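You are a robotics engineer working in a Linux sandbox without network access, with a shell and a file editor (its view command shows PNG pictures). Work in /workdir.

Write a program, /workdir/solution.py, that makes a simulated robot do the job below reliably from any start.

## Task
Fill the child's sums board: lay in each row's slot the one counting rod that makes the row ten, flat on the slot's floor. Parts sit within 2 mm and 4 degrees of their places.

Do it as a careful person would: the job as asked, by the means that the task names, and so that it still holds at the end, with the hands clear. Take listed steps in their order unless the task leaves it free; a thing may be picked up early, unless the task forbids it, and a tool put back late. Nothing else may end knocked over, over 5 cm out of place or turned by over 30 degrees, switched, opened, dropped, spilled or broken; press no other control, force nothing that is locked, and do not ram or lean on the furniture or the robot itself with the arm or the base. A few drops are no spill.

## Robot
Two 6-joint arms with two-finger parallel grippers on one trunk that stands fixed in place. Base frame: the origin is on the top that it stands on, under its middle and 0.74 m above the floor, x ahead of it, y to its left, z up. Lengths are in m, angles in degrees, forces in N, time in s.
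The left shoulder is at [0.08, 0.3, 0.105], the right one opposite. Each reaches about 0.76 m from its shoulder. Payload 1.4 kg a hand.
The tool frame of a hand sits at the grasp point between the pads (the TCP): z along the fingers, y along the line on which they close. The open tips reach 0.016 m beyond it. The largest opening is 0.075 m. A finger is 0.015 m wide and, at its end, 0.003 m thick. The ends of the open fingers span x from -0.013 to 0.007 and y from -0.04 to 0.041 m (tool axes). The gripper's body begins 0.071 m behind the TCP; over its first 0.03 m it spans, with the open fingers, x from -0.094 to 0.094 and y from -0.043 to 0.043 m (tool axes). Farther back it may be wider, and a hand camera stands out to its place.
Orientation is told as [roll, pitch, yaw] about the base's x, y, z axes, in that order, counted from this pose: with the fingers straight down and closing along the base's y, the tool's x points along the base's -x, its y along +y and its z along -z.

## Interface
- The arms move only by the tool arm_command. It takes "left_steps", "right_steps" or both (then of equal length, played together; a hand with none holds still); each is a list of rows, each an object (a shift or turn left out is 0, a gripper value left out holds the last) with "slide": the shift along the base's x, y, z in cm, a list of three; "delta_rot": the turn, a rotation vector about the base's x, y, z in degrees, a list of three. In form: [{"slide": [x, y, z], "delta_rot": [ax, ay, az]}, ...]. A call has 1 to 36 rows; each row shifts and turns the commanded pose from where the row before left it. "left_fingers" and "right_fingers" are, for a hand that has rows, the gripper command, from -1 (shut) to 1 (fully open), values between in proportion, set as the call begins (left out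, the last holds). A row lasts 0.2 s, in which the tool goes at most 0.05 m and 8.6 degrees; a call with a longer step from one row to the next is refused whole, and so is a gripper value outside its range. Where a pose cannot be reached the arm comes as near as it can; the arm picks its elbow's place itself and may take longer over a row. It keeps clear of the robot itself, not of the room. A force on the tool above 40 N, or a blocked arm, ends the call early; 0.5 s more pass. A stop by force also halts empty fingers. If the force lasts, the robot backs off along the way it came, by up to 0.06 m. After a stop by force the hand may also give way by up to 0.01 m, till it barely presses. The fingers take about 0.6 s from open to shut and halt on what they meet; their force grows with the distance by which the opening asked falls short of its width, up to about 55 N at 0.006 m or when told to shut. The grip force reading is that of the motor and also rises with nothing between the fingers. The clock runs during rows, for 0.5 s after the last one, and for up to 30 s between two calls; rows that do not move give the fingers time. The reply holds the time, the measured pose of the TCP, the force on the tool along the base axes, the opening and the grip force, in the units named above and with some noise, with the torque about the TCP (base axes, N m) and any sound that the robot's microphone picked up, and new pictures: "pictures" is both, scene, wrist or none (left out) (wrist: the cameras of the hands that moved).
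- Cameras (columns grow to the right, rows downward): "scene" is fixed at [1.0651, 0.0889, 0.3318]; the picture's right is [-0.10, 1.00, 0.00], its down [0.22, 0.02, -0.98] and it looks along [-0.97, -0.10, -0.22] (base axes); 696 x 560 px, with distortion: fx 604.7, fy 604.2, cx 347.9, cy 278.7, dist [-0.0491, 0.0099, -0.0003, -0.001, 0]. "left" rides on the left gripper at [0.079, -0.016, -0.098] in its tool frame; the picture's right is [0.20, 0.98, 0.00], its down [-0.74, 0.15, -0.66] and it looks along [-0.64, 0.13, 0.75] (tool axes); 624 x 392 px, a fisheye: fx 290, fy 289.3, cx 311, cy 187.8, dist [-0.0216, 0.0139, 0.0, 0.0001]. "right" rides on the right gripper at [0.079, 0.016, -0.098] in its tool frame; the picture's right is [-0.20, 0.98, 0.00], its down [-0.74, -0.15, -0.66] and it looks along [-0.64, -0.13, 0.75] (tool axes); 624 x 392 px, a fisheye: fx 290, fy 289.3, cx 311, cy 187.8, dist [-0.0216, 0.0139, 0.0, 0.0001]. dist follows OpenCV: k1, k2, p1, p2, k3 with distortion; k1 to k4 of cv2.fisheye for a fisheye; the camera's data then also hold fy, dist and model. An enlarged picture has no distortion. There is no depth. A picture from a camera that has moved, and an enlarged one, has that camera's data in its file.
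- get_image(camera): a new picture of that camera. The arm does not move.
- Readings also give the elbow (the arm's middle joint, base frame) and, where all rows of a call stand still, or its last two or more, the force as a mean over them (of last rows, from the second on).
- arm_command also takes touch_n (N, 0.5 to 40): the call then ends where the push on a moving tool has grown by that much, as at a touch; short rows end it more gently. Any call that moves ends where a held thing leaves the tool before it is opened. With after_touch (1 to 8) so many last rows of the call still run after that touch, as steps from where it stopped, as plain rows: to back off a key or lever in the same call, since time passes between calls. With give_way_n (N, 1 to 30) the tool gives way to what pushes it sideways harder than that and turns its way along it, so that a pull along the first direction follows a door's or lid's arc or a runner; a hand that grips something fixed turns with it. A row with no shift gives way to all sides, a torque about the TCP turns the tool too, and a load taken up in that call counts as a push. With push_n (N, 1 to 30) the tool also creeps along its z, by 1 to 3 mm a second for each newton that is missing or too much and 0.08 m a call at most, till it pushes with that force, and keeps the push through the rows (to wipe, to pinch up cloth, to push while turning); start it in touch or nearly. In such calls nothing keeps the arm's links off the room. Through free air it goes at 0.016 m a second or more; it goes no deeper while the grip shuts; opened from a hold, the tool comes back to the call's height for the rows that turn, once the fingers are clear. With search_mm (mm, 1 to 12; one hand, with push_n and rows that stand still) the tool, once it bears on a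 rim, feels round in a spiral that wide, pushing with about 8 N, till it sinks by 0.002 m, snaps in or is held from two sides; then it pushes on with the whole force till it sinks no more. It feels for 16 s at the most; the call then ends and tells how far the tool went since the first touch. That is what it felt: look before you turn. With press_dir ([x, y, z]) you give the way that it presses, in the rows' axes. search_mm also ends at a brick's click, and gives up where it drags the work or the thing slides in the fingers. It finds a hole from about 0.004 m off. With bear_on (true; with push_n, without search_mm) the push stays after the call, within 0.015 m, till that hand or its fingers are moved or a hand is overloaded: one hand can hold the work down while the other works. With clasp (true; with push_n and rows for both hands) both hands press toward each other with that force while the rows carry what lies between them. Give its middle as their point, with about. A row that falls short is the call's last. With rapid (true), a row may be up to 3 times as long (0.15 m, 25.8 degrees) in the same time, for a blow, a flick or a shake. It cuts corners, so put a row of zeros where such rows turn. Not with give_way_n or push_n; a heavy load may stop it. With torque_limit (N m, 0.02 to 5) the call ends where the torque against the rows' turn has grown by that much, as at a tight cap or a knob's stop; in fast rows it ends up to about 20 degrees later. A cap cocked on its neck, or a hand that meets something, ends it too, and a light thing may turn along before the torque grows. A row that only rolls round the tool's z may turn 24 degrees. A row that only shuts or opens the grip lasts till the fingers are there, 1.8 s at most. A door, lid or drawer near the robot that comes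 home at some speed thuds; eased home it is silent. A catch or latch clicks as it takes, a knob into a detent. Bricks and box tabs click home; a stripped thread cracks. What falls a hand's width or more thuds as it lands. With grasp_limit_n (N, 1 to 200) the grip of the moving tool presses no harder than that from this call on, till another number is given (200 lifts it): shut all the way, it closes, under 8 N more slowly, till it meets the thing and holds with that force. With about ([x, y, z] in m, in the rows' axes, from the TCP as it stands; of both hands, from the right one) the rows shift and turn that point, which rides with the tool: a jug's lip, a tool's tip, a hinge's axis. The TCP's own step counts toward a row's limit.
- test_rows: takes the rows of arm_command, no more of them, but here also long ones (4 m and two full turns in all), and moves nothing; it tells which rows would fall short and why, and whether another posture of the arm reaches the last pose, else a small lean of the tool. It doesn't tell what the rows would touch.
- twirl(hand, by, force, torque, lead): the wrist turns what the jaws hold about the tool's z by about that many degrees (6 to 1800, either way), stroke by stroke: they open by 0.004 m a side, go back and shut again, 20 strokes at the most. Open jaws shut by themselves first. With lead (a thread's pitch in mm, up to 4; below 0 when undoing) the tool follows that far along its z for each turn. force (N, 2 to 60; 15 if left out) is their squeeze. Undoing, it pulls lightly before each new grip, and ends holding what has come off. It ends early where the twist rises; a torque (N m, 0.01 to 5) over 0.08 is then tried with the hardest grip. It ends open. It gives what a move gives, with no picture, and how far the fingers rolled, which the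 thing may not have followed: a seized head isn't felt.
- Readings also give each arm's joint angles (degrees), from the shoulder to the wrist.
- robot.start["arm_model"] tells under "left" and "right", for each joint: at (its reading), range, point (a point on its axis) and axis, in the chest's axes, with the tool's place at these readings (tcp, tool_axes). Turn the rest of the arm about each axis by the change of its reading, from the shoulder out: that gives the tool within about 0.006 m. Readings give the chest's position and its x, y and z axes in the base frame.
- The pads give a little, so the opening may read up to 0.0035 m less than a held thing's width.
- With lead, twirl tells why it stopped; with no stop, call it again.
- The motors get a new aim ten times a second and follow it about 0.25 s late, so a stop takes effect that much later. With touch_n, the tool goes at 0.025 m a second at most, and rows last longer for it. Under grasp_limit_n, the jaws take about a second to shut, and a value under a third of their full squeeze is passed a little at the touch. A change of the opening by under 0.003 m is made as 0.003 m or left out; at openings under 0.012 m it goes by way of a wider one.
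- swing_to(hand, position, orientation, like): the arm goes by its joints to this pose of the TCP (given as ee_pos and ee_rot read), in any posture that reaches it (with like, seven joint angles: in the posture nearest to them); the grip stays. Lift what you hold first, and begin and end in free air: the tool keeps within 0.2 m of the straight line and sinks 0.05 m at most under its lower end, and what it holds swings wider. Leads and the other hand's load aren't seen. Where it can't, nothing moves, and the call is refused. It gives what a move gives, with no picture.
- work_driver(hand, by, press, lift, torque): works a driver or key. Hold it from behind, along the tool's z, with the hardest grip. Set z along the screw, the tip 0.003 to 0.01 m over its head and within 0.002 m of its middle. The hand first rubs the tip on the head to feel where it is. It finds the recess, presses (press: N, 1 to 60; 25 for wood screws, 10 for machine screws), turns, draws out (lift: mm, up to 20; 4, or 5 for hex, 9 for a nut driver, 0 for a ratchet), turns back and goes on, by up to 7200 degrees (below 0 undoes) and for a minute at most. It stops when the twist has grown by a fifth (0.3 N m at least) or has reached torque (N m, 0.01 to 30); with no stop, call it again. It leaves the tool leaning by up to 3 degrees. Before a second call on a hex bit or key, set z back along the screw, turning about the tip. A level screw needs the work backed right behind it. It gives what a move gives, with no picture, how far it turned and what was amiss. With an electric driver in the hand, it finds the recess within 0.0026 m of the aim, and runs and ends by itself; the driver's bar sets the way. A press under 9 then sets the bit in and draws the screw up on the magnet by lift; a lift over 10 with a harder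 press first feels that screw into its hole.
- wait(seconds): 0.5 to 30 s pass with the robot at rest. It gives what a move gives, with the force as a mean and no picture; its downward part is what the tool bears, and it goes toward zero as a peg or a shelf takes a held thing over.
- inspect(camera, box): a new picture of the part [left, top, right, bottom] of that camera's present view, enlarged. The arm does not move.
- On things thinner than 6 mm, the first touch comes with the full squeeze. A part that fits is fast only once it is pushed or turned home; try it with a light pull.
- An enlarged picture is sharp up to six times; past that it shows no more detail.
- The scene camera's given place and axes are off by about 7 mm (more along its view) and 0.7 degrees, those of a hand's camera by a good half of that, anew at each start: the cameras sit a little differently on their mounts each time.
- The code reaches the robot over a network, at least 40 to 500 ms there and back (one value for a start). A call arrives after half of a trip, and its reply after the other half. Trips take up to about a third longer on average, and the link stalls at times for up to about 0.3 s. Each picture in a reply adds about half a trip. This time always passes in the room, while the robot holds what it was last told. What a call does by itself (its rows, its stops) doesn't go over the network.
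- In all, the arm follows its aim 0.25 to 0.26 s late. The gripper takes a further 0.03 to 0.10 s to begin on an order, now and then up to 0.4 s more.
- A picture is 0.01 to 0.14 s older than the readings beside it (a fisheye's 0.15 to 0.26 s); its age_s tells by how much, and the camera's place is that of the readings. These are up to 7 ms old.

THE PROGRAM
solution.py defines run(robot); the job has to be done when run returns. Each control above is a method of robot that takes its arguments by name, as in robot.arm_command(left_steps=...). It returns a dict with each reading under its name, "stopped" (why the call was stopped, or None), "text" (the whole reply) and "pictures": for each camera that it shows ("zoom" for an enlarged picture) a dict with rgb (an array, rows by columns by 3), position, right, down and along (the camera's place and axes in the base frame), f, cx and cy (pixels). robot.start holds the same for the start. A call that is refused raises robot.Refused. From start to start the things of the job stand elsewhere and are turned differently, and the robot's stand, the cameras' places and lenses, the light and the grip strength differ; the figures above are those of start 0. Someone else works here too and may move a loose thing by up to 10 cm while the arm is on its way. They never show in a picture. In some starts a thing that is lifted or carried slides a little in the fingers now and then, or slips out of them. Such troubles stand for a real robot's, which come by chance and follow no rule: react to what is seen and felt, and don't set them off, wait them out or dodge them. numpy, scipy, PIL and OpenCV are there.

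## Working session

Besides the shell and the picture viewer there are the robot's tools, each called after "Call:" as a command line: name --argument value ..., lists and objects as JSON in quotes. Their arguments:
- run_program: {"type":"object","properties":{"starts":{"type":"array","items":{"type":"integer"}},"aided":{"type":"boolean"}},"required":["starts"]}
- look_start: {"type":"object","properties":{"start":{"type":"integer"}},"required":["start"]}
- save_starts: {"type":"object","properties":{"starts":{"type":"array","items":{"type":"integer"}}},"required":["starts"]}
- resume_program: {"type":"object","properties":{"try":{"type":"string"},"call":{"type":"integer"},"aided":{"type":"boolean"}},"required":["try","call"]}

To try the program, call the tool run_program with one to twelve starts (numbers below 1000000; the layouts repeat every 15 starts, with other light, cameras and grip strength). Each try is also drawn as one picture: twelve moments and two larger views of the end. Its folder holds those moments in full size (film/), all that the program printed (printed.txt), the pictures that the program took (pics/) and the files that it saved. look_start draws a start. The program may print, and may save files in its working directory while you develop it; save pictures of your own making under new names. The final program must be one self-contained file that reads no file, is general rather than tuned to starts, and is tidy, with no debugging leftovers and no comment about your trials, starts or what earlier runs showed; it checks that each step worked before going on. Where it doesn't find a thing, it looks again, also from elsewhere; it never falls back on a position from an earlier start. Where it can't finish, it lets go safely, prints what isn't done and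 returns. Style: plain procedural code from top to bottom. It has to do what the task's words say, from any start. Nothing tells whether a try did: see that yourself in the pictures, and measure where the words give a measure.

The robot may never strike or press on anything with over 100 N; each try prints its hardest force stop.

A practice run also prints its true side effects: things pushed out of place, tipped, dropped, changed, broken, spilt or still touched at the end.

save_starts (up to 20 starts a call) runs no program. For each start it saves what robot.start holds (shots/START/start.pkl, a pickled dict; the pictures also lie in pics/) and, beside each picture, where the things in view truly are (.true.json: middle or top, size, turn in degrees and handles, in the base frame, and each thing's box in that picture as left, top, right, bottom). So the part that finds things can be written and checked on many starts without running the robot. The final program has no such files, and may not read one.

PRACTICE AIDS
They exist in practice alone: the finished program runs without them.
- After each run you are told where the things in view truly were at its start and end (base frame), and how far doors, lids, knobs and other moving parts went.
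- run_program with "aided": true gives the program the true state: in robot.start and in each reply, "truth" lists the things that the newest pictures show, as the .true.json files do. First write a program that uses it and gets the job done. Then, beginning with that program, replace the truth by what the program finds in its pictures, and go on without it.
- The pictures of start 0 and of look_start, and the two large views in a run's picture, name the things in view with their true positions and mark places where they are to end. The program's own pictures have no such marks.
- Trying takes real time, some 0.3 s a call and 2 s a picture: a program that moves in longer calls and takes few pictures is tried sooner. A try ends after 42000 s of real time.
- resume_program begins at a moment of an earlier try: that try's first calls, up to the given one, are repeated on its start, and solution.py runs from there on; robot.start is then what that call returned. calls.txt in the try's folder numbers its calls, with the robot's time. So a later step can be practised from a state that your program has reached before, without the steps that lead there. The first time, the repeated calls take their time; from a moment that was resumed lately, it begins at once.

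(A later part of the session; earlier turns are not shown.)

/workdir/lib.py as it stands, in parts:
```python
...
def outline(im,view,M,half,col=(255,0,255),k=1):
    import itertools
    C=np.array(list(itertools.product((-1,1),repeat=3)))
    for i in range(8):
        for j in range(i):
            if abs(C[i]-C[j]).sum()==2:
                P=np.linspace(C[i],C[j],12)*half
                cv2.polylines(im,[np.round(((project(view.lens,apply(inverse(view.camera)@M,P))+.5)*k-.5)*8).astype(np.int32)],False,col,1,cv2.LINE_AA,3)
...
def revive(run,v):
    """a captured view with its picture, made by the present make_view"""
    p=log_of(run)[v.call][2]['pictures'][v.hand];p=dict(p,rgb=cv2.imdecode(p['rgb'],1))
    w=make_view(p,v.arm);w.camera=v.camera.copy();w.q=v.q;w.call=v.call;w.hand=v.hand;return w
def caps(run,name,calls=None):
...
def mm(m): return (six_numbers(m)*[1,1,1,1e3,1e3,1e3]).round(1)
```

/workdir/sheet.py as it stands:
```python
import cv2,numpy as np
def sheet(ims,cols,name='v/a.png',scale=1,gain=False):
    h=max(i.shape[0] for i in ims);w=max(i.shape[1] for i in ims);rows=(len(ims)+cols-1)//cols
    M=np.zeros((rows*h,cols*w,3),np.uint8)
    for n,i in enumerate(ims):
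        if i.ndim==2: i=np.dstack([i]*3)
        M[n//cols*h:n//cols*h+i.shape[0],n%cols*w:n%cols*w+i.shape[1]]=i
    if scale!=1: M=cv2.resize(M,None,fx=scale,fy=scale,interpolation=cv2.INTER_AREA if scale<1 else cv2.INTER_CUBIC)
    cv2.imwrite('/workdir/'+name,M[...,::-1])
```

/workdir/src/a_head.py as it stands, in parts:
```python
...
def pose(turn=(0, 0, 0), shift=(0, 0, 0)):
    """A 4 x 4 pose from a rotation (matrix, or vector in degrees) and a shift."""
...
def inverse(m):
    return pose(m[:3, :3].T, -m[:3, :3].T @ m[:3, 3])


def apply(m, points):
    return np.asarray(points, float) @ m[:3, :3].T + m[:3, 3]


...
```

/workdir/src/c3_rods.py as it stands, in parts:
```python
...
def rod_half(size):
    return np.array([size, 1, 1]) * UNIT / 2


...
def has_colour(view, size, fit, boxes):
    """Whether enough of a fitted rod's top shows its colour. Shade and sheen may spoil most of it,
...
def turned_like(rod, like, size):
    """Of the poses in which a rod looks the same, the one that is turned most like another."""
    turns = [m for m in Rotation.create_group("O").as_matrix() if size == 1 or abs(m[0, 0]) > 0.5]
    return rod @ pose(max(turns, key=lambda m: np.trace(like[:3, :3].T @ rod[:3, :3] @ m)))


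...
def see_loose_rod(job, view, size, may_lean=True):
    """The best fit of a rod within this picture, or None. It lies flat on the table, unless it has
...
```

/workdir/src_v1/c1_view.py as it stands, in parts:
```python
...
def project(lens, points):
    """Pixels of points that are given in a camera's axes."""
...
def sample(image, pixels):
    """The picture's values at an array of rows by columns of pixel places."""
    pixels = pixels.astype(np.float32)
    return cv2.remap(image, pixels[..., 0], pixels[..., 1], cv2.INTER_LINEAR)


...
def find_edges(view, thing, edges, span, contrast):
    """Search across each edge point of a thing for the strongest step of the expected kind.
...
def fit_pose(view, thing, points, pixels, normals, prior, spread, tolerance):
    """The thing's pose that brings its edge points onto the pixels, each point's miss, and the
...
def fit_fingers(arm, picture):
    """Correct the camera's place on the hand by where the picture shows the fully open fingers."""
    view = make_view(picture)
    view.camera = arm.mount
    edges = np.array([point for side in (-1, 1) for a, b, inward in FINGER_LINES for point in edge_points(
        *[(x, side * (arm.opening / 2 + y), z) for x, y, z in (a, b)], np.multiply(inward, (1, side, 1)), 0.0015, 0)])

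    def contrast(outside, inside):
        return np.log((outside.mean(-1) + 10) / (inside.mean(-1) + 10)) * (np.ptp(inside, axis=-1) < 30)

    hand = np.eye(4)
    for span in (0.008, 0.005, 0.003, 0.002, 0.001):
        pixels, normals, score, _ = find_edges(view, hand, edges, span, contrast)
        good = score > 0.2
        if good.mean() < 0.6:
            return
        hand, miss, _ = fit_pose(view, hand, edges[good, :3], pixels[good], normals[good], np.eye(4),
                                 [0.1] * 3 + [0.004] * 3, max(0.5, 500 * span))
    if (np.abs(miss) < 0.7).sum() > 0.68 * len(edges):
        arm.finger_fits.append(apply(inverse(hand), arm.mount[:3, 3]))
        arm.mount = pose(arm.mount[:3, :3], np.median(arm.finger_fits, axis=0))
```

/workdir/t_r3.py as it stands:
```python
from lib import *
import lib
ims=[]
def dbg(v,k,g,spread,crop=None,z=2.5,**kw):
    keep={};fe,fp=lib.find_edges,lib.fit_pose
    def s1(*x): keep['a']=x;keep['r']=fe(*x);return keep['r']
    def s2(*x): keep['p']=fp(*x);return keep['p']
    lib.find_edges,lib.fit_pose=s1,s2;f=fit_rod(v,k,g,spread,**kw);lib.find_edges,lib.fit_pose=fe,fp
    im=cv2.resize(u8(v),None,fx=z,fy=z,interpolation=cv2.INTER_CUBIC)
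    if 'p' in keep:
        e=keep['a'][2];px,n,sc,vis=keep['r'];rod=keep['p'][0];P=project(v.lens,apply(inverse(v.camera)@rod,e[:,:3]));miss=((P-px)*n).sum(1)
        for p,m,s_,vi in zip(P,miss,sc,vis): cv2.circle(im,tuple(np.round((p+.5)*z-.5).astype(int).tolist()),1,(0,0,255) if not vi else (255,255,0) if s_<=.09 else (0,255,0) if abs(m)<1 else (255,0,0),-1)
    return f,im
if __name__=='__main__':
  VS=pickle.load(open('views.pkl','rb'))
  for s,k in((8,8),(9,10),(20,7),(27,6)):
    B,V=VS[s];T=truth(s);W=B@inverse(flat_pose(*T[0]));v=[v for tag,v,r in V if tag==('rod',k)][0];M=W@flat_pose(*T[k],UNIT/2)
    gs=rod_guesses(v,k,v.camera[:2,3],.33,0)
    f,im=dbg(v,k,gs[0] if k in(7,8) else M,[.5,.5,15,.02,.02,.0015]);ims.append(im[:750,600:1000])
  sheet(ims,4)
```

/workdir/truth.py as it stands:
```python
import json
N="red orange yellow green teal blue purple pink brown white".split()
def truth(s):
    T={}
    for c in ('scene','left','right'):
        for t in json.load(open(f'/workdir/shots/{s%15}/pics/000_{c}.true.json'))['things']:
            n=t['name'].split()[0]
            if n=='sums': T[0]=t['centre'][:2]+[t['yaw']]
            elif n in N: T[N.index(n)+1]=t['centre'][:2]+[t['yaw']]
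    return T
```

```bash
cd /workdir && python - <<'E'
p='src/c1_view.py';s=open(p).read()
old=s[s.index("    hand = np.eye(4)\n    for span in (0.008"):s.index("        arm.finger_fits.append")]
new='''    shifts = np.array(list(product(np.linspace(-0.018, 0.018, 25), repeat=3)))
    outside, inside = (sample(view.rgb, project(view.lens, apply(inverse(arm.mount), shifts[:, None] + points)))
                       for points in (edges[::2, :3] + step * edges[::2, 6:9] for step in (-0.0015, 0.0015)))
    hand = pose(shift=shifts[contrast(outside, inside).clip(0, 0.5).sum(1).argmax()])
    for span in (0.003, 0.002, 0.001):
        pixels, normals, score, _ = find_edges(view, hand, edges, span, contrast)
        good = score > 0.2
        if good.mean() < 0.6:
            return
        hand, miss, _ = fit_pose(view, hand, edges[good, :3], pixels[good], normals[good], np.eye(4),
                                 [0.1] * 3 + [0.006] * 3, max(0.5, 500 * span))
    if (np.abs(miss) < 1.2).sum() > 0.75 * len(edges):
'''
s=s.replace(old,new);open(p,'w').write(s)
E
cat > t_l1.py <<'E'
from lib import *
import lib
from t_r3 import dbg,ims
def explain(run,c,size=None,show=True):
  for c,a,r,by in caps(run,'see_loose_rod',[c]):
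    job,v,k=a[:3]
    if (size and k!=size) or (not size and by!='follow_rod'): continue
    v=revive(run,v);fr=lib.fit_rod;tr=[]
    def s(view,size,guess,spread,boxes=(),*x,**kw):
        f=fr(view,size,guess,spread,boxes,*x,**kw);tr.append((guess,spread,boxes,x,f));return f
    lib.fit_rod=s;out=see_loose_rod(job,v,k,*a[3:]);lib.fit_rod=fr
    e=job.rods.get(k,np.eye(4))
    print(run,c,k,by,'old',r and mm(inverse(e)@turned_like(r.pose,e,k)),'new',out and mm(inverse(e)@turned_like(out.pose,e,k)),len(tr))
    for g,sp,b,x,f in tr:
        if not x or f: print('   ','lean' if x else 'flat',mm(inverse(e)@turned_like(g,e,k)),f and (mm(inverse(e)@turned_like(f.pose,e,k)),round(f.share,2),f.ends,round(f.score),has_colour(v,k,f,b)))
    g,sp,b,x,f=tr[0]
    im=dbg(v,k,g,sp,boxes=b,z=2)[1];outline(im,v,e,rod_half(k),k=2);ims.append(im[:700,350:900])
if __name__=='__main__':
  for x in sys.argv[1:]:
    run,cs=x.split(':')
    for c in cs.split(','): explain(run,int(c))
  sheet(ims,4,scale=.9)
E
python t_l1.py 013_start3:35,55,76,232,255; grep -n '!!' runs/013_start[458]/notes.txt | cut -c1-120
```

```text
013_start3 35 9 follow_rod old None new None 2
    flat [-0.1  0.1 -0.2  1.7  1.1  0.1] None
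    flat [-0.1  0.1 -0.   0.   0.   0.1] None
013_start3 55 9 follow_rod old None new None 2
    flat [ 0.   0.1 -0.1  1.   1.1 -1.2] None
    flat [ 0.   0.1  0.  -0.   0.  -1.2] None
013_start3 76 7 follow_rod old None new None 2
    flat [-0.  -0.1 -0.4 -3.  -4.7  0.8] None
    flat [-0.  -0.1  0.  -0.   0.   0.8] None
013_start3 232 9 follow_rod old None new None 9
    flat [-0.   0.  -0.2  0.5  0.4  1. ] None
    flat [-0.   0.  -0.2 -5.   0.4  1. ] None
    flat [-0.   0.  -0.2  6.   0.4  1. ] None
    flat [-0.  0. -0.  0.  0.  1.] None
013_start3 255 9 follow_rod old None new None 9
    flat [-0.1 -0.  -0.2 -4.8  0.5  1.5] None
    flat [ -0.1  -0.   -0.2 -11.7   0.5   1.5] None
    flat [-0.1 -0.  -0.2  2.   0.5  1.5] None
    flat [-0.1 -0.   0.  -0.   0.   1.5] None
runs/013_start4/notes.txt:24:  !! NOT SEATED 9 #46 lay_rod None
runs/013_start4/notes.txt:25:  !! NOT SEATED 9 #47 inspect_slots None
runs/013_start4/notes.txt:26:  !! NOT SEATED 9 #48 inspect_slots None
runs/013_start4/notes.txt:27:  !! NOT SEATED 9 #49 inspect_slots None
runs/013_start4/notes.txt:30:  !! follow #52 9 moved take_rod
runs/013_start4/notes.txt:31: !! NOT TAKEN 9 #52 None
runs/013_start4/notes.txt:33:  !! follow #54 9 moved take_rod
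runs/013_start4/notes.txt:34: !! NOT TAKEN 9 #54 None
runs/013_start4/notes.txt:36:  !! follow #57 9 moved take_rod
runs/013_start4/notes.txt:37: !! NOT TAKEN 9 #57 None
runs/013_start4/notes.txt:83:  !! follow #173 9 moved take_rod
runs/013_start4/notes.txt:84: !! NOT TAKEN 9 #173 None
runs/013_start4/notes.txt:88:  !! NO BOARD #181 line_up
runs/013_start4/notes.txt:89:  !! line_up failed #181
runs/013_start4/notes.txt:91:  !! NO BOARD #184 line_up
runs/013_start4/notes.txt:92:  !! line_up failed #184
runs/013_start4/notes.txt:94:  !! NO BOARD #187 line_up
runs/013_start4/notes.txt:95:  !! line_up failed #187
runs/013_start4/notes.txt:97:  !! NO BOARD #190 line_up
runs/013_start4/notes.txt:98:  !! line_up failed #190
runs/013_start4/notes.txt:99:  !! set_down 9 #197 True
runs/013_start4/notes.txt:106:  !! NOT SEATED 6 #221 inspect_slots (1.0, np.int64(1), [-5.6, 23.1, 178.2, -21.0, -93.2, 
runs/013_start5/notes.txt:4:  !! follow #22 10 UNSEEN reach_down
runs/013_start5/notes.txt:5:  !! reach_down failed #22
runs/013_start5/notes.txt:6: !! NOT TAKEN 10 #24 None
runs/013_start5/notes.txt:14:  !! NOT SEATED 10 #60 put_in None
runs/013_start5/notes.txt:15:  !! put_in failed #60
runs/013_start5/notes.txt:20:  !! NOT SEATED 10 #66 put_in None
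runs/013_start5/notes.txt:21:  !! put_in failed #66
runs/013_start5/notes.txt:82:  !! NOT SEATED 6 #205 inspect_slots (1.0, np.int64(2), [21.7, 23.8, -176.9, 49.1, 154.8, 1
runs/013_start8/notes.txt:13:  !! follow #34 9 moved reach_down
runs/013_start8/notes.txt:14:  !! reach_down failed #34
runs/013_start8/notes.txt:15: !! NOT TAKEN 9 #36 None
runs/013_start8/notes.txt:17:  !! follow #38 9 UNSEEN take_rod
runs/013_start8/notes.txt:18: !! NOT TAKEN 9 #40 None
runs/013_start8/notes.txt:21:  !! follow #46 9 UNSEEN reach_down
runs/013_start8/notes.txt:22:  !! reach_down failed #46
runs/013_start8/notes.txt:23: !! NOT TAKEN 9 #48 None
runs/013_start8/notes.txt:26:  !! follow #65 9 UNSEEN take_rod
runs/013_start8/notes.txt:27: !! NOT TAKEN 9 #67 None
runs/013_start8/notes.txt:29:  !! others moved #70
runs/013_start8/notes.txt:30:  !! follow #70 8 UNSEEN take_rod
runs/013_start8/notes.txt:31: !! NOT TAKEN 8 #72 None
runs/013_start8/notes.txt:34:  !! others moved #92
runs/013_start8/notes.txt:35: !! NOT TAKEN 8 #92 None
runs/013_start8/notes.txt:52:  !! others moved #124
runs/013_start8/notes.txt:53:  !! follow #124 6 moved take_rod
runs/013_start8/notes.txt:54: !! NOT TAKEN 6 #124 None
runs/013_start8/notes.txt:91:  !! NOT SEATED 9 #236 lay_rod (0.91, np.int64(1), [5.0, -22.3, -177.9, 1.0, -4.5, 16.6])
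runs/013_start8/notes.txt:93:  !! NOT SEATED 6 #238 inspect_slots (0.91, np.int64(1), [4.8, -22.4, -177.9, -26.3, -93.0,
```

View /workdir/v/a.png

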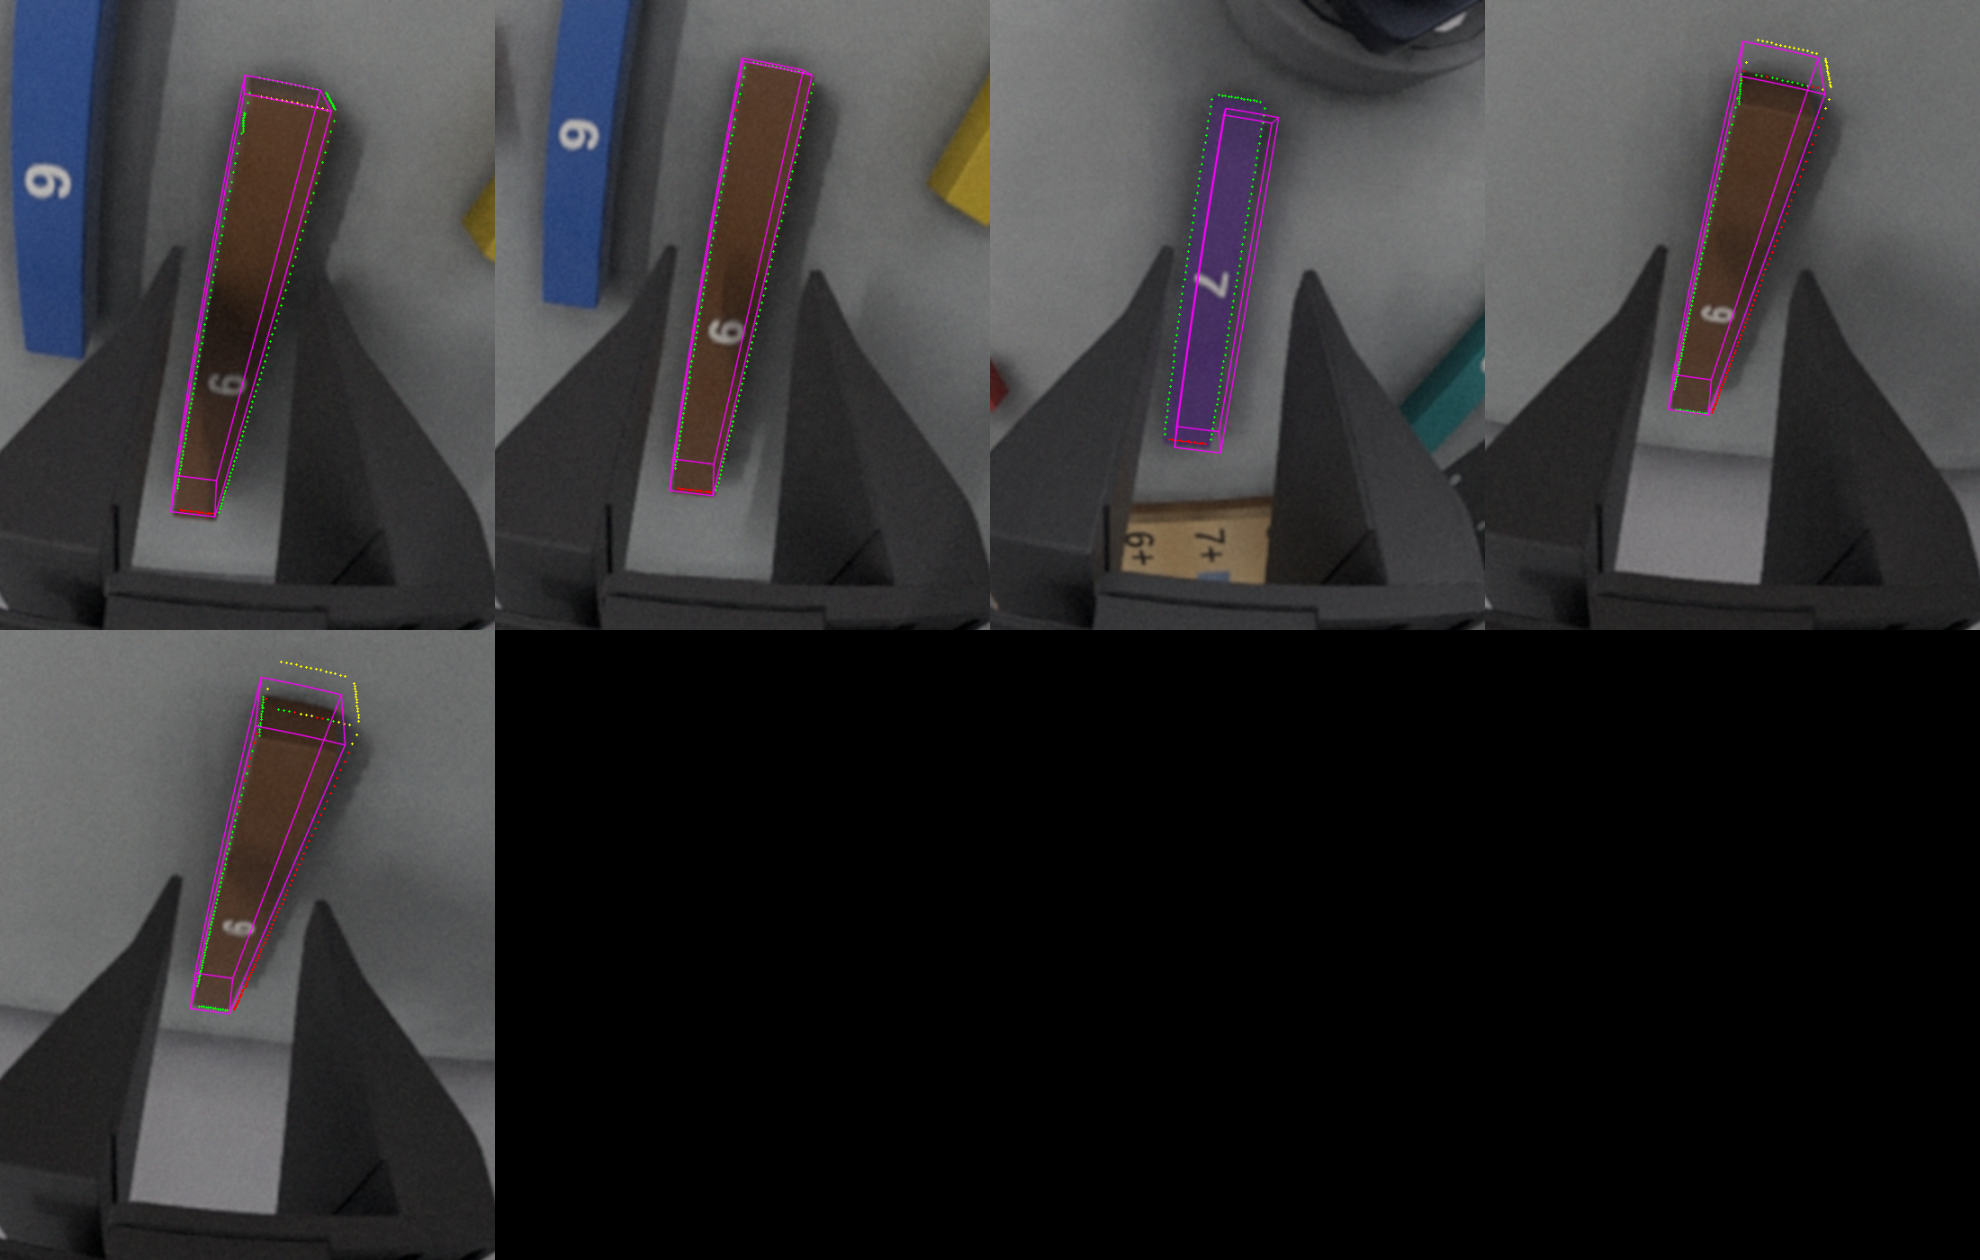

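```bash
cd /workdir && python t_l1.py 013_start8:34,38,46,65,70,124 013_start5:22 013_start4:52,54,57,173 | cut -c1-200
```

```text
013_start8 34 9 follow_rod old [-0.   0.1 -0.3 72.5 -1.  -0.7] new [-0.   0.1 -0.3 72.5 -1.  -0.7] 4
    flat [-0.1  0.1 -0.6 37.4 -1.4  0.1] (array([-0. ,  0.1, -0.1, 36.6, -0.9, -0.5]), np.float64(0.69), np.int64(1), 36, np.True_)
    flat [-0.1  0.1 -0.6  2.7 -1.   0.2] None
    flat [-0.1  0.1 -0.6 72.2 -1.7  0. ] (array([-0. ,  0.1, -0.3, 72.5, -1. , -0.7]), np.float64(0.83), np.int64(1), 59, np.True_)
    flat [-0.1  0.1 -0.   0.   0.   0.2] None
013_start8 38 9 follow_rod old None new None 1
    flat [-0.   0.  -0.   0.   0.   0.7] None
013_start8 46 9 follow_rod old None new None 4
    flat [-0.   0.2  0.1 20.6 -1.9  0.7] None
    flat [-0.   0.2  0.1  0.1 -1.9  0.8] None
    flat [-0.   0.2  0.1 41.1 -1.9  0.7] None
    flat [-0.   0.2 -0.   0.   0.   0.8] None
013_start8 65 9 follow_rod old None new None 9
    flat [ 0.   0.1 -0.5 22.5  3.9  0.1] None
    flat [ 0.   0.1 -0.5  2.6  4.1  0.1] None
    flat [ 0.   0.1 -0.5 42.4  3.7  0.1] None
    flat [ 0.   0.1  0.   0.  -0.   0.1] None
    lean [  0.    0.1  -0.5 -54.   -1.7  26.2] (array([  0.3,  -0.3,   0.1, -52.9,  -4. ,  26.5]), np.float64(0.59), np.int64(1), 13, np.False_)
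    lean [ -0.   -6.6  -0.5 -54.   -1.7  26.2] (array([ -0.1,  -5. ,  -1.2, -60.1,  -3.3,  23.7]), np.float64(0.57), np.int64(1), 10, np.False_)
013_start8 70 8 follow_rod old None new None 4
    flat [ 0.   0.1  0.1 -7.5  8.2 -0.6] None
    flat [  0.    0.1   0.1 -11.    8.2  -0.6] None
    flat [ 0.   0.1  0.1 -4.   8.2 -0.6] None
    flat [ 0.   0.1  0.  -0.   0.  -0.6] None
013_start8 124 6 follow_rod old [ 0.1 -0.2  0.3 11.8 -6.4 -1.1] new [ 0.1 -0.2  0.3 11.8 -6.4 -1.1] 2
    flat [ 0.1 -0.1  0.3 12.3 -6.5 -1.7] (array([ 0.1, -0.2,  0.3, 11.8, -6.4, -1.1]), np.float64(1.0), np.int64(2), 128, np.True_)
    flat [ 0.1 -0.1 -0.   0.   0.  -1.8] None
013_start5 22 10 follow_rod old None new None 24
    flat [ -0.1   0.2 -42.2 -90.9 265.   -0.2] None
    flat [ -0.1   0.2 -42.2 -94.9 268.7  -0.1] None
    flat [ -0.1   0.2 -42.2 -86.9 261.3  -0.2] None
    flat [  0.    0.2   1.2 -30.1  -1.   -0.5] None
    flat [  0.    0.2   1.2 -58.7  -1.6  -0.4] None
    flat [ 0.   0.2  1.2 -1.4 -0.4 -0.6] None
    flat [  -0.1    0.2  -37.7 -167.2  213.7    0.1] None
    flat [  -0.1    0.2  -37.7 -123.2  179.7   -0.1] None
    flat [ 0.   0.2  0.  -0.   0.  -0.6] None
    lean [ -2.1  -5.5 -39.3 -67.3 153.8  25.7] (array([  6.1,  -7. , -36.8, -64.6, 154.3,  24.4]), np.float64(0.57), np.int64(1), 3, np.True_)
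013_start4 52 9 follow_rod old [ 5.  -4.8 -0.3 -1.7 30.7 -6.5] new [ 5.  -4.8 -0.3 -1.7 30.7 -6.5] 100
    lean [ 0.   6.7 -0.   0.   0.   0. ] (array([-2.4,  6.8, -1.2, -0.8, -4.9, -0.1]), np.float64(0.7), np.int64(1), 23, np.True_)
    lean [ 0.   0.  -0.4  9.1 -2.  -9. ] (array([ 0.8,  0.3, -0.1,  7.1, -6.2, -8.5]), np.float64(0.92), np.int64(1), 57, np.True_)
    lean [ 0.   6.7 -0.4  9.1 -2.  -9. ] (array([ 1.2,  6. , -1.6, 13.2, -6.5, -9.9]), np.float64(0.87), np.int64(1), 29, np.False_)
    lean [ 0.   6.7 -0.4  4.5 -1.9 -9. ] (array([  1.1,   5.6,  -1.4,  11.7,  -6.7, -10.8]), np.float64(0.86), np.int64(1), 26, np.False_)
    lean [ 0.   0.  -0.4 13.8 -2.  -9. ] (array([ 0.9,  0.8, -0.2,  8.5, -6. , -7.9]), np.float64(0.9), np.int64(1), 51, np.True_)
    lean [ 0.   6.7 -0.4 13.8 -2.  -9. ] (array([ 1.3,  6.4, -1.7, 14.7, -6.4, -9.1]), np.float64(0.84), np.int64(1), 28, np.False_)
    lean [ 0.  -6.7  0.6 21.4 30.4 -9. ] (array([  0.7,  -6.7,  -0.8,   9.7,  30.6, -10.5]), np.float64(0.73), np.int64(1), 21, np.True_)
    lean [ 0.   0.   0.6 -6.  30.1 -9. ] (array([-0.3, -1.3, -0.2, -3.8, 30.1, -7.7]), np.float64(0.95), np.int64(1), 51, np.False_)
    lean [ 0.  -6.7  0.6 -6.  30.1 -9. ] (array([ 5. , -4.8, -0.3, -1.7, 30.7, -6.5]), np.float64(0.97), np.int64(1), 98, np.True_)
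    lean [ 0.   0.  -1.  -0.1 60.9 -9. ] (array([-0.2,  0.6,  0.2,  0.6, 60. , -8.8]), np.float64(0.82), np.int64(2), 41, np.False_)
    lean [-0.1 -6.7 -1.  -0.1 60.9 -9. ] (array([  2.7,  -4.8,  -1.4,   1.3,  61. , -10.7]), np.float64(0.77), np.int64(1), 33, np.True_)
    lean [ 0.1  6.7 -1.  -0.1 60.9 -9. ] (array([ -1.1,   5.6,   1.8,   5.7,  60.5, -10.6]), np.float64(0.72), np.int64(1), 18, np.False_)
    lean [ 0.   0.  -1.  45.  60.1 -9. ] (array([ 0.4,  0.1,  0. , 44. , 60.1, -8.8]), np.float64(0.94), np.int64(1), 49, np.False_)
    lean [ 0.1  6.7 -1.  45.  60.1 -9. ] (array([ -0.1,   5.9,   1.8,  49. ,  60.4, -10.1]), np.float64(0.91), np.int64(1), 44, np.False_)
    lean [-30.    0.3  -1.   45.   60.1  -9. ] (array([-25.7,   0.9,   1.2,  44.8,  59.4,  -8.7]), np.float64(0.56), np.int64(1), 4, np.False_)
    lean [30.  -0.3 -1.  45.  60.1 -9. ] (array([23.6,  0.4, -3.3, 44.8, 59.1, -9.5]), np.float64(0.71), np.int64(1), 10, np.True_)
    lean [ 0.   0.  -0.2 18.  -0.4  4. ] (array([12.4, -1.1,  0.3, 20.9, -2. ,  5.6]), np.float64(0.74), np.int64(2), 47, np.True_)
    lean [-0.  -6.7 -0.2 18.  -0.4  4. ] (array([ 9.7, -5.9,  1.5, 13.7, -2.2,  5.9]), np.float64(0.74), np.int64(2), 53, np.True_)
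    lean [ 0.   6.7 -0.2 18.  -0.4  4. ] (array([ 2. ,  5.2, -1.2, 25.8, -3.9,  1.9]), np.float64(0.65), np.int64(1), 18, np.True_)
    lean [-30.    0.1  -0.2  18.   -0.4   4. ] (array([-30.6,  -0.1,  -0.1,  20.8,  -3.1,   3. ]), np.float64(0.69), np.int64(2), 40, np.True_)
    lean [30.  -0.1 -0.2 18.  -0.4  4. ] (array([25.3,  0.9, -0.5, 20.7, -1.9,  3. ]), np.float64(0.64), np.int64(2), 27, np.False_)
    lean [-30.   -0.4   1.4  63.3  30.7   4. ] (array([-33.4,  -0.9,  -0.4,  65.3,  25.6,   7.2]), np.float64(0.77), np.int64(1), 38, np.False_)
    lean [ 0.   0.  -0.3 26.5  0.9 17. ] (array([ 8. , -1.7,  0.4, 39.1,  1. , 21.9]), np.float64(0.86), np.int64(1), 57, np.True_)
    lean [-0.  -6.7 -0.3 26.5  0.9 17. ] (array([ 2.5, -4. ,  0.7, 33.2, -0. , 19.9]), np.float64(0.77), np.int64(1), 46, np.True_)
    lean [-30.    0.1  -0.3  26.5   0.9  17. ] (array([-21.6,  -0.7,  -0.2,  32.5,  -1.5,  15.8]), np.float64(0.75), np.int64(1), 44, np.True_)
    lean [30.  -0.1 -0.3 26.5  0.9 17. ] (array([10.2,  0.3, -0.2, 29. , -1.3, 10.4]), np.float64(0.73), np.int64(1), 39, np.True_)
    lean [-0.  -6.7 -0.3 17.1  1.  17. ] (array([  1.6, -10.5,   2.1,  15.4,  -1.3,  14. ]), np.float64(0.66), np.int64(2), 33, np.True_)
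    lean [ 0.   6.7 -0.3 17.1  1.  17. ] (array([ 9.8,  2.7, -0.6, 18.3,  1.5, 23.7]), np.float64(0.83), np.int64(2), 58, np.True_)
    lean [-30.    0.1  -0.3  17.1   1.   17. ] (array([-20.9,   2.6,  -0.1,  17.9,  -1. ,  18.7]), np.float64(0.77), np.int64(2), 61, np.True_)
    lean [ 0.   0.  -0.3 35.9  0.9 17. ] (array([ 7.4, -0.8,  0.2, 41.4,  1.1, 22.7]), np.float64(0.87), np.int64(1), 58, np.True_)
    lean [-0.  -6.7 -0.3 35.9  0.9 17. ] (array([ 2.5, -3.2,  0.5, 34.8,  0. , 20.2]), np.float64(0.77), np.int64(1), 44, np.True_)
    lean [ 0.   6.7 -0.3 35.9  0.9 17. ] (array([ 6.7,  6.5, -1.8, 47. ,  0.2, 18.6]), np.float64(0.68), np.int64(1), 22, np.True_)
    lean [-30.    0.1  -0.3  35.9   0.9  17. ] (array([-21.1,   0.5,  -0.1,  34.9,  -1.5,  16.5]), np.float64(0.75), np.int64(1), 46, np.True_)
    lean [30.  -0.1 -0.3 35.9  0.9 17. ] (array([ 9.5,  1. , -0.3, 31.6, -1.1, 11.7]), np.float64(0.75), np.int64(1), 43, np.True_)
    lean [ 0.  -6.7  0.6 -7.5 28.1 17. ] (array([ 10.4,  -3. ,  -0.2, -13.5,  29.4,  10.3]), np.float64(0.85), np.int64(1), 59, np.False_)
013_start4 54 9 follow_rod old [ -9.7   9.8  -3.2  10.1 -37.6  -0.8] new [ -9.7   9.8  -3.2  10.1 -37.6  -0.8] 95
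    lean [0. 0. 0. 0. 0. 0.] (array([-3.1,  1.4,  1. ,  3.6, -0.5, -1.5]), np.float64(0.94), np.int64(1), 61, np.False_)
    lean [-0.   6.7  0.   0.   0.   0. ] (array([-3.6,  4.8,  0.1,  2.9, -0.4, -1. ]), np.float64(0.85), np.int64(2), 47, np.False_)
    lean [ -4.9   4.9   0.9  27.8  58.7 -10. ] (array([ -5.3,   4.2,   0. ,  33.1,  58.8, -11.4]), np.float64(0.64), np.int64(2), 16, np.False_)
    lean [ -5.   11.5   0.6  27.8  58.7 -10. ] (array([ -3.1,  11.2,   1.4,  27.4,  59. , -10.5]), np.float64(0.64), np.int64(1), 11, np.False_)
    lean [-4.9  4.9  0.9 -8.  58.2 -7. ] (array([-3.7,  4.6,  0.1, -3.9, 58.8, -7.3]), np.float64(0.69), np.int64(1), 17, np.False_)
    lean [ -4.9   4.9   0.9  63.5  59.1 -13.1] (array([ -3.2,   5. ,   0.1,  63.3,  58.8, -13. ]), np.float64(0.77), np.int64(1), 24, np.False_)
    lean [ -5.   11.5   0.6  63.5  59.1 -13.1] (array([  1.3,   9.1,   0.3,  63.4,  58.9, -11.3]), np.float64(0.97), np.int64(1), 71, np.False_)
    lean [-34.9   4.5   2.2  63.5  59.1 -13.1] (array([-29. ,   5.1,   3.4,  63.6,  57.1, -12. ]), np.float64(0.64), np.int64(1), 7, np.False_)
    lean [ 25.    5.   -0.4  63.5  59.1 -13.1] (array([ 24.8,   5. ,  -0.2,  63.4,  57.8, -13.6]), np.float64(0.68), np.int64(1), 7, np.True_)
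    lean [ -4.9  11.4  -2.7   3.6 -35.9   0.3] (array([ -9.7,   9.8,  -3.2,  10.1, -37.6,  -0.8]), np.float64(0.99), np.int64(1), 35, np.True_)
    lean [-4.9  4.9  0.9 39.8 57.   2.2] (array([-10.3,   4.8,   0.4,  33.2,  55.9,   1.2]), np.float64(0.64), np.int64(2), 19, np.False_)
    lean [-4.9 -1.8  1.2 39.8 57.   2.2] (array([-7.1, -0.1, -0.9, 40.8, 56.5, -0.6]), np.float64(0.61), np.int64(2), 26, np.False_)
    lean [-5.  11.5  0.6 39.8 57.   2.2] (array([-9.7,  9.6,  1.4, 41.3, 56. ,  0.5]), np.float64(0.57), np.int64(1), 12, np.False_)
    lean [-34.9   4.5   2.2  39.8  57.    2.2] (array([-36. ,   1.9,   0.7,  46. ,  51. ,  17.1]), np.float64(0.6), np.int64(1), 23, np.False_)
    lean [-5.  11.5  0.6 -0.  56.5  5.6] (array([-5.5,  9.2,  1. ,  1.3, 56.6,  3.6]), np.float64(0.76), np.int64(1), 29, np.False_)
    lean [25.   5.  -0.4 -0.  56.5  5.6] (array([ 8.5,  6.3, -0.4,  1.3, 59.2,  1.5]), np.float64(0.78), np.int64(1), 46, np.False_)
    lean [-4.9  4.9  0.9 79.6 57.5 -1.2] (array([-5.8,  4.4,  0.1, 73.1, 56.8, -4.3]), np.float64(0.75), np.int64(1), 31, np.False_)
    lean [-4.9 -1.8  1.2 79.6 57.5 -1.2] (array([-3.1,  0.6, -0.7, 68.1, 57.1, -3.9]), np.float64(0.78), np.int64(1), 37, np.False_)
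    lean [-5.  11.5  0.6 79.6 57.5 -1.2] (array([-10. ,   9. ,   1.3,  73.5,  56.1,  -3.3]), np.float64(0.61), np.int64(1), 16, np.True_)
    lean [-5.   4.8  0.  50.9 55.5 14.5] (array([-27.8,   4.4,   1.1,  59.7,  50.6,  20.4]), np.float64(0.66), np.int64(1), 26, np.False_)
    lean [-35.    4.7   1.3  50.9  55.5  14.5] (array([-28.1,   4.3,   1. ,  60. ,  50.5,  20.7]), np.float64(0.64), np.int64(1), 24, np.False_)
    lean [-5.   4.8  0.   5.9 55.6 18.3] (array([ 4.6,  9.8, -0. ,  3.6, 57.7, 14.6]), np.float64(0.58), np.int64(1), 15, np.False_)
    lean [-35.    4.7   1.3   5.9  55.6  18.3] (array([-28. ,   5. ,   1.2,  10.3,  50.5,  25.2]), np.float64(0.72), np.int64(1), 37, np.False_)
    lean [25.   4.7 -1.3  5.9 55.6 18.3] (array([35.4,  1.8, -0.9, 11.3, 51.1, 24.9]), np.float64(0.59), np.int64(1), 18, np.False_)
    lean [-35.    4.7   1.3  95.8  55.3  10.7] (array([-28.1,   5.9,   1.5,  98.6,  50.6,  16.7]), np.float64(0.63), np.int64(1), 21, np.False_)
013_start4 57 9 follow_rod old [ 9.1 -5.   4.  -0.3  4.4 20.8] new [ 9.1 -5.   4.  -0.3  4.4 20.8] 55
    lean [  4.4   1.6   3.5 -12.6   7.2   0.2] (array([  7.9,   0.3,   6.1, -14.1,   8.9,  -0.4]), np.float64(0.67), np.int64(1), 21, np.True_)
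    lean [  4.8 -11.7   3.   19.1   8.9   3.1] (array([  2.8, -12.2,   1.6,  18.3,   9.9,   4. ]), np.float64(0.89), np.int64(1), 44, np.True_)
    lean [  4.8 -11.7   1.9  34.5  11.1   4.6] (array([  4.2, -10.3,   1.9,  28.1,  11.8,   1.8]), np.float64(0.96), np.int64(1), 39, np.True_)
    lean [34.6 -4.1  4.5 11.6  5.9 15.3] (array([37.8, -3.5,  5.6,  9.2,  4. , 18.3]), np.float64(0.61), np.int64(2), 22, np.True_)
    lean [ 4.6 -5.1  3.1 -4.8  2.4 26.7] (array([ 9.1, -5. ,  4. , -0.3,  4.4, 20.8]), np.float64(0.84), np.int64(2), 84, np.True_)
    lean [ 4.4  1.6  3.4 -4.8  2.4 26.7] (array([ 6.4,  1.6,  3.2, -0.9,  2.9, 29.7]), np.float64(0.68), np.int64(2), 34, np.True_)
    lean [34.6 -4.2  4.4 -4.8  2.4 26.7] (array([30.1, -3.1,  5.2, -5.1,  1.6, 25.4]), np.float64(0.63), np.int64(2), 26, np.False_)
    lean [  4.6  -5.1   3.1 -13.1   2.   25.9] (array([  6.7,  -9.5,   2.9, -13. ,   2.8,  21. ]), np.float64(0.81), np.int64(2), 61, np.True_)
    lean [-25.4  -5.8   1.7 -13.1   2.   25.9] (array([-28. ,  -7.7,   0.4, -16.7,   6.4,  26. ]), np.float64(0.56), np.int64(2), 20, np.False_)
    lean [ 4.4  1.6  3.4  3.6  2.8 27.4] (array([11.2, -0.6,  4.7,  4.7,  4.4, 24. ]), np.float64(0.85), np.int64(2), 81, np.True_)
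    lean [34.6 -4.2  4.4  3.6  2.8 27.4] (array([27.1, -0.4,  5.2,  3. ,  2.6, 25.8]), np.float64(0.66), np.int64(2), 31, np.False_)
013_start4 173 9 follow_rod old [ -1.1  -7.    1.9   5.1   9.6 -17. ] new [ -1.1  -7.    1.9   5.1   9.6 -17. ] 50
    lean [ -4.5   0.1   0.9   1.4  14.5 -20.8] (array([ -3.9,  -0.2,   0.6,   1.3,   8.4, -20.1]), np.float64(0.82), np.int64(1), 31, np.True_)
    lean [ -4.4  -6.6   1.1   1.4  14.5 -20.8] (array([ -1.1,  -7. ,   1.9,   5.1,   9.6, -17. ]), np.float64(0.94), np.int64(1), 87, np.True_)
    lean [-4.4 -6.6  1.1  3.  15.8 -7.9] (array([-6.6, -4.8,  1.2,  0.8, 10.5, -8.4]), np.float64(0.83), np.int64(1), 69, np.True_)
    lean [-4.5  6.7  0.6  3.  15.8 -7.9] (array([-2. ,  4.1,  0.4,  1.3, 11.1, -6.7]), np.float64(0.86), np.int64(1), 64, np.True_)
    lean [-4.5  0.1  0.3  4.9 17.6  5. ] (array([ 4.1, -0. ,  1.1,  2.8, 10.8,  7.1]), np.float64(0.74), np.int64(1), 47, np.False_)
    lean [-4.5  6.7  0.1  4.9 17.6  5. ] (array([ 5.5,  5.2, -0.1,  3.4, 10.8,  6.9]), np.float64(0.85), np.int64(1), 78, np.False_)
    lean [-34.5  -0.    0.3   4.9  17.6   5. ] (array([-34.8,   1.1,   1.2,   3.4,  19.8,   4.5]), np.float64(0.55), np.int64(1), 11, np.True_)
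    lean [25.5  0.1  0.3  4.9 17.6  5. ] (array([34.3,  1.7,  0.3,  3.9, 19.8,  6.9]), np.float64(0.67), np.int64(1), 23, np.True_)
```

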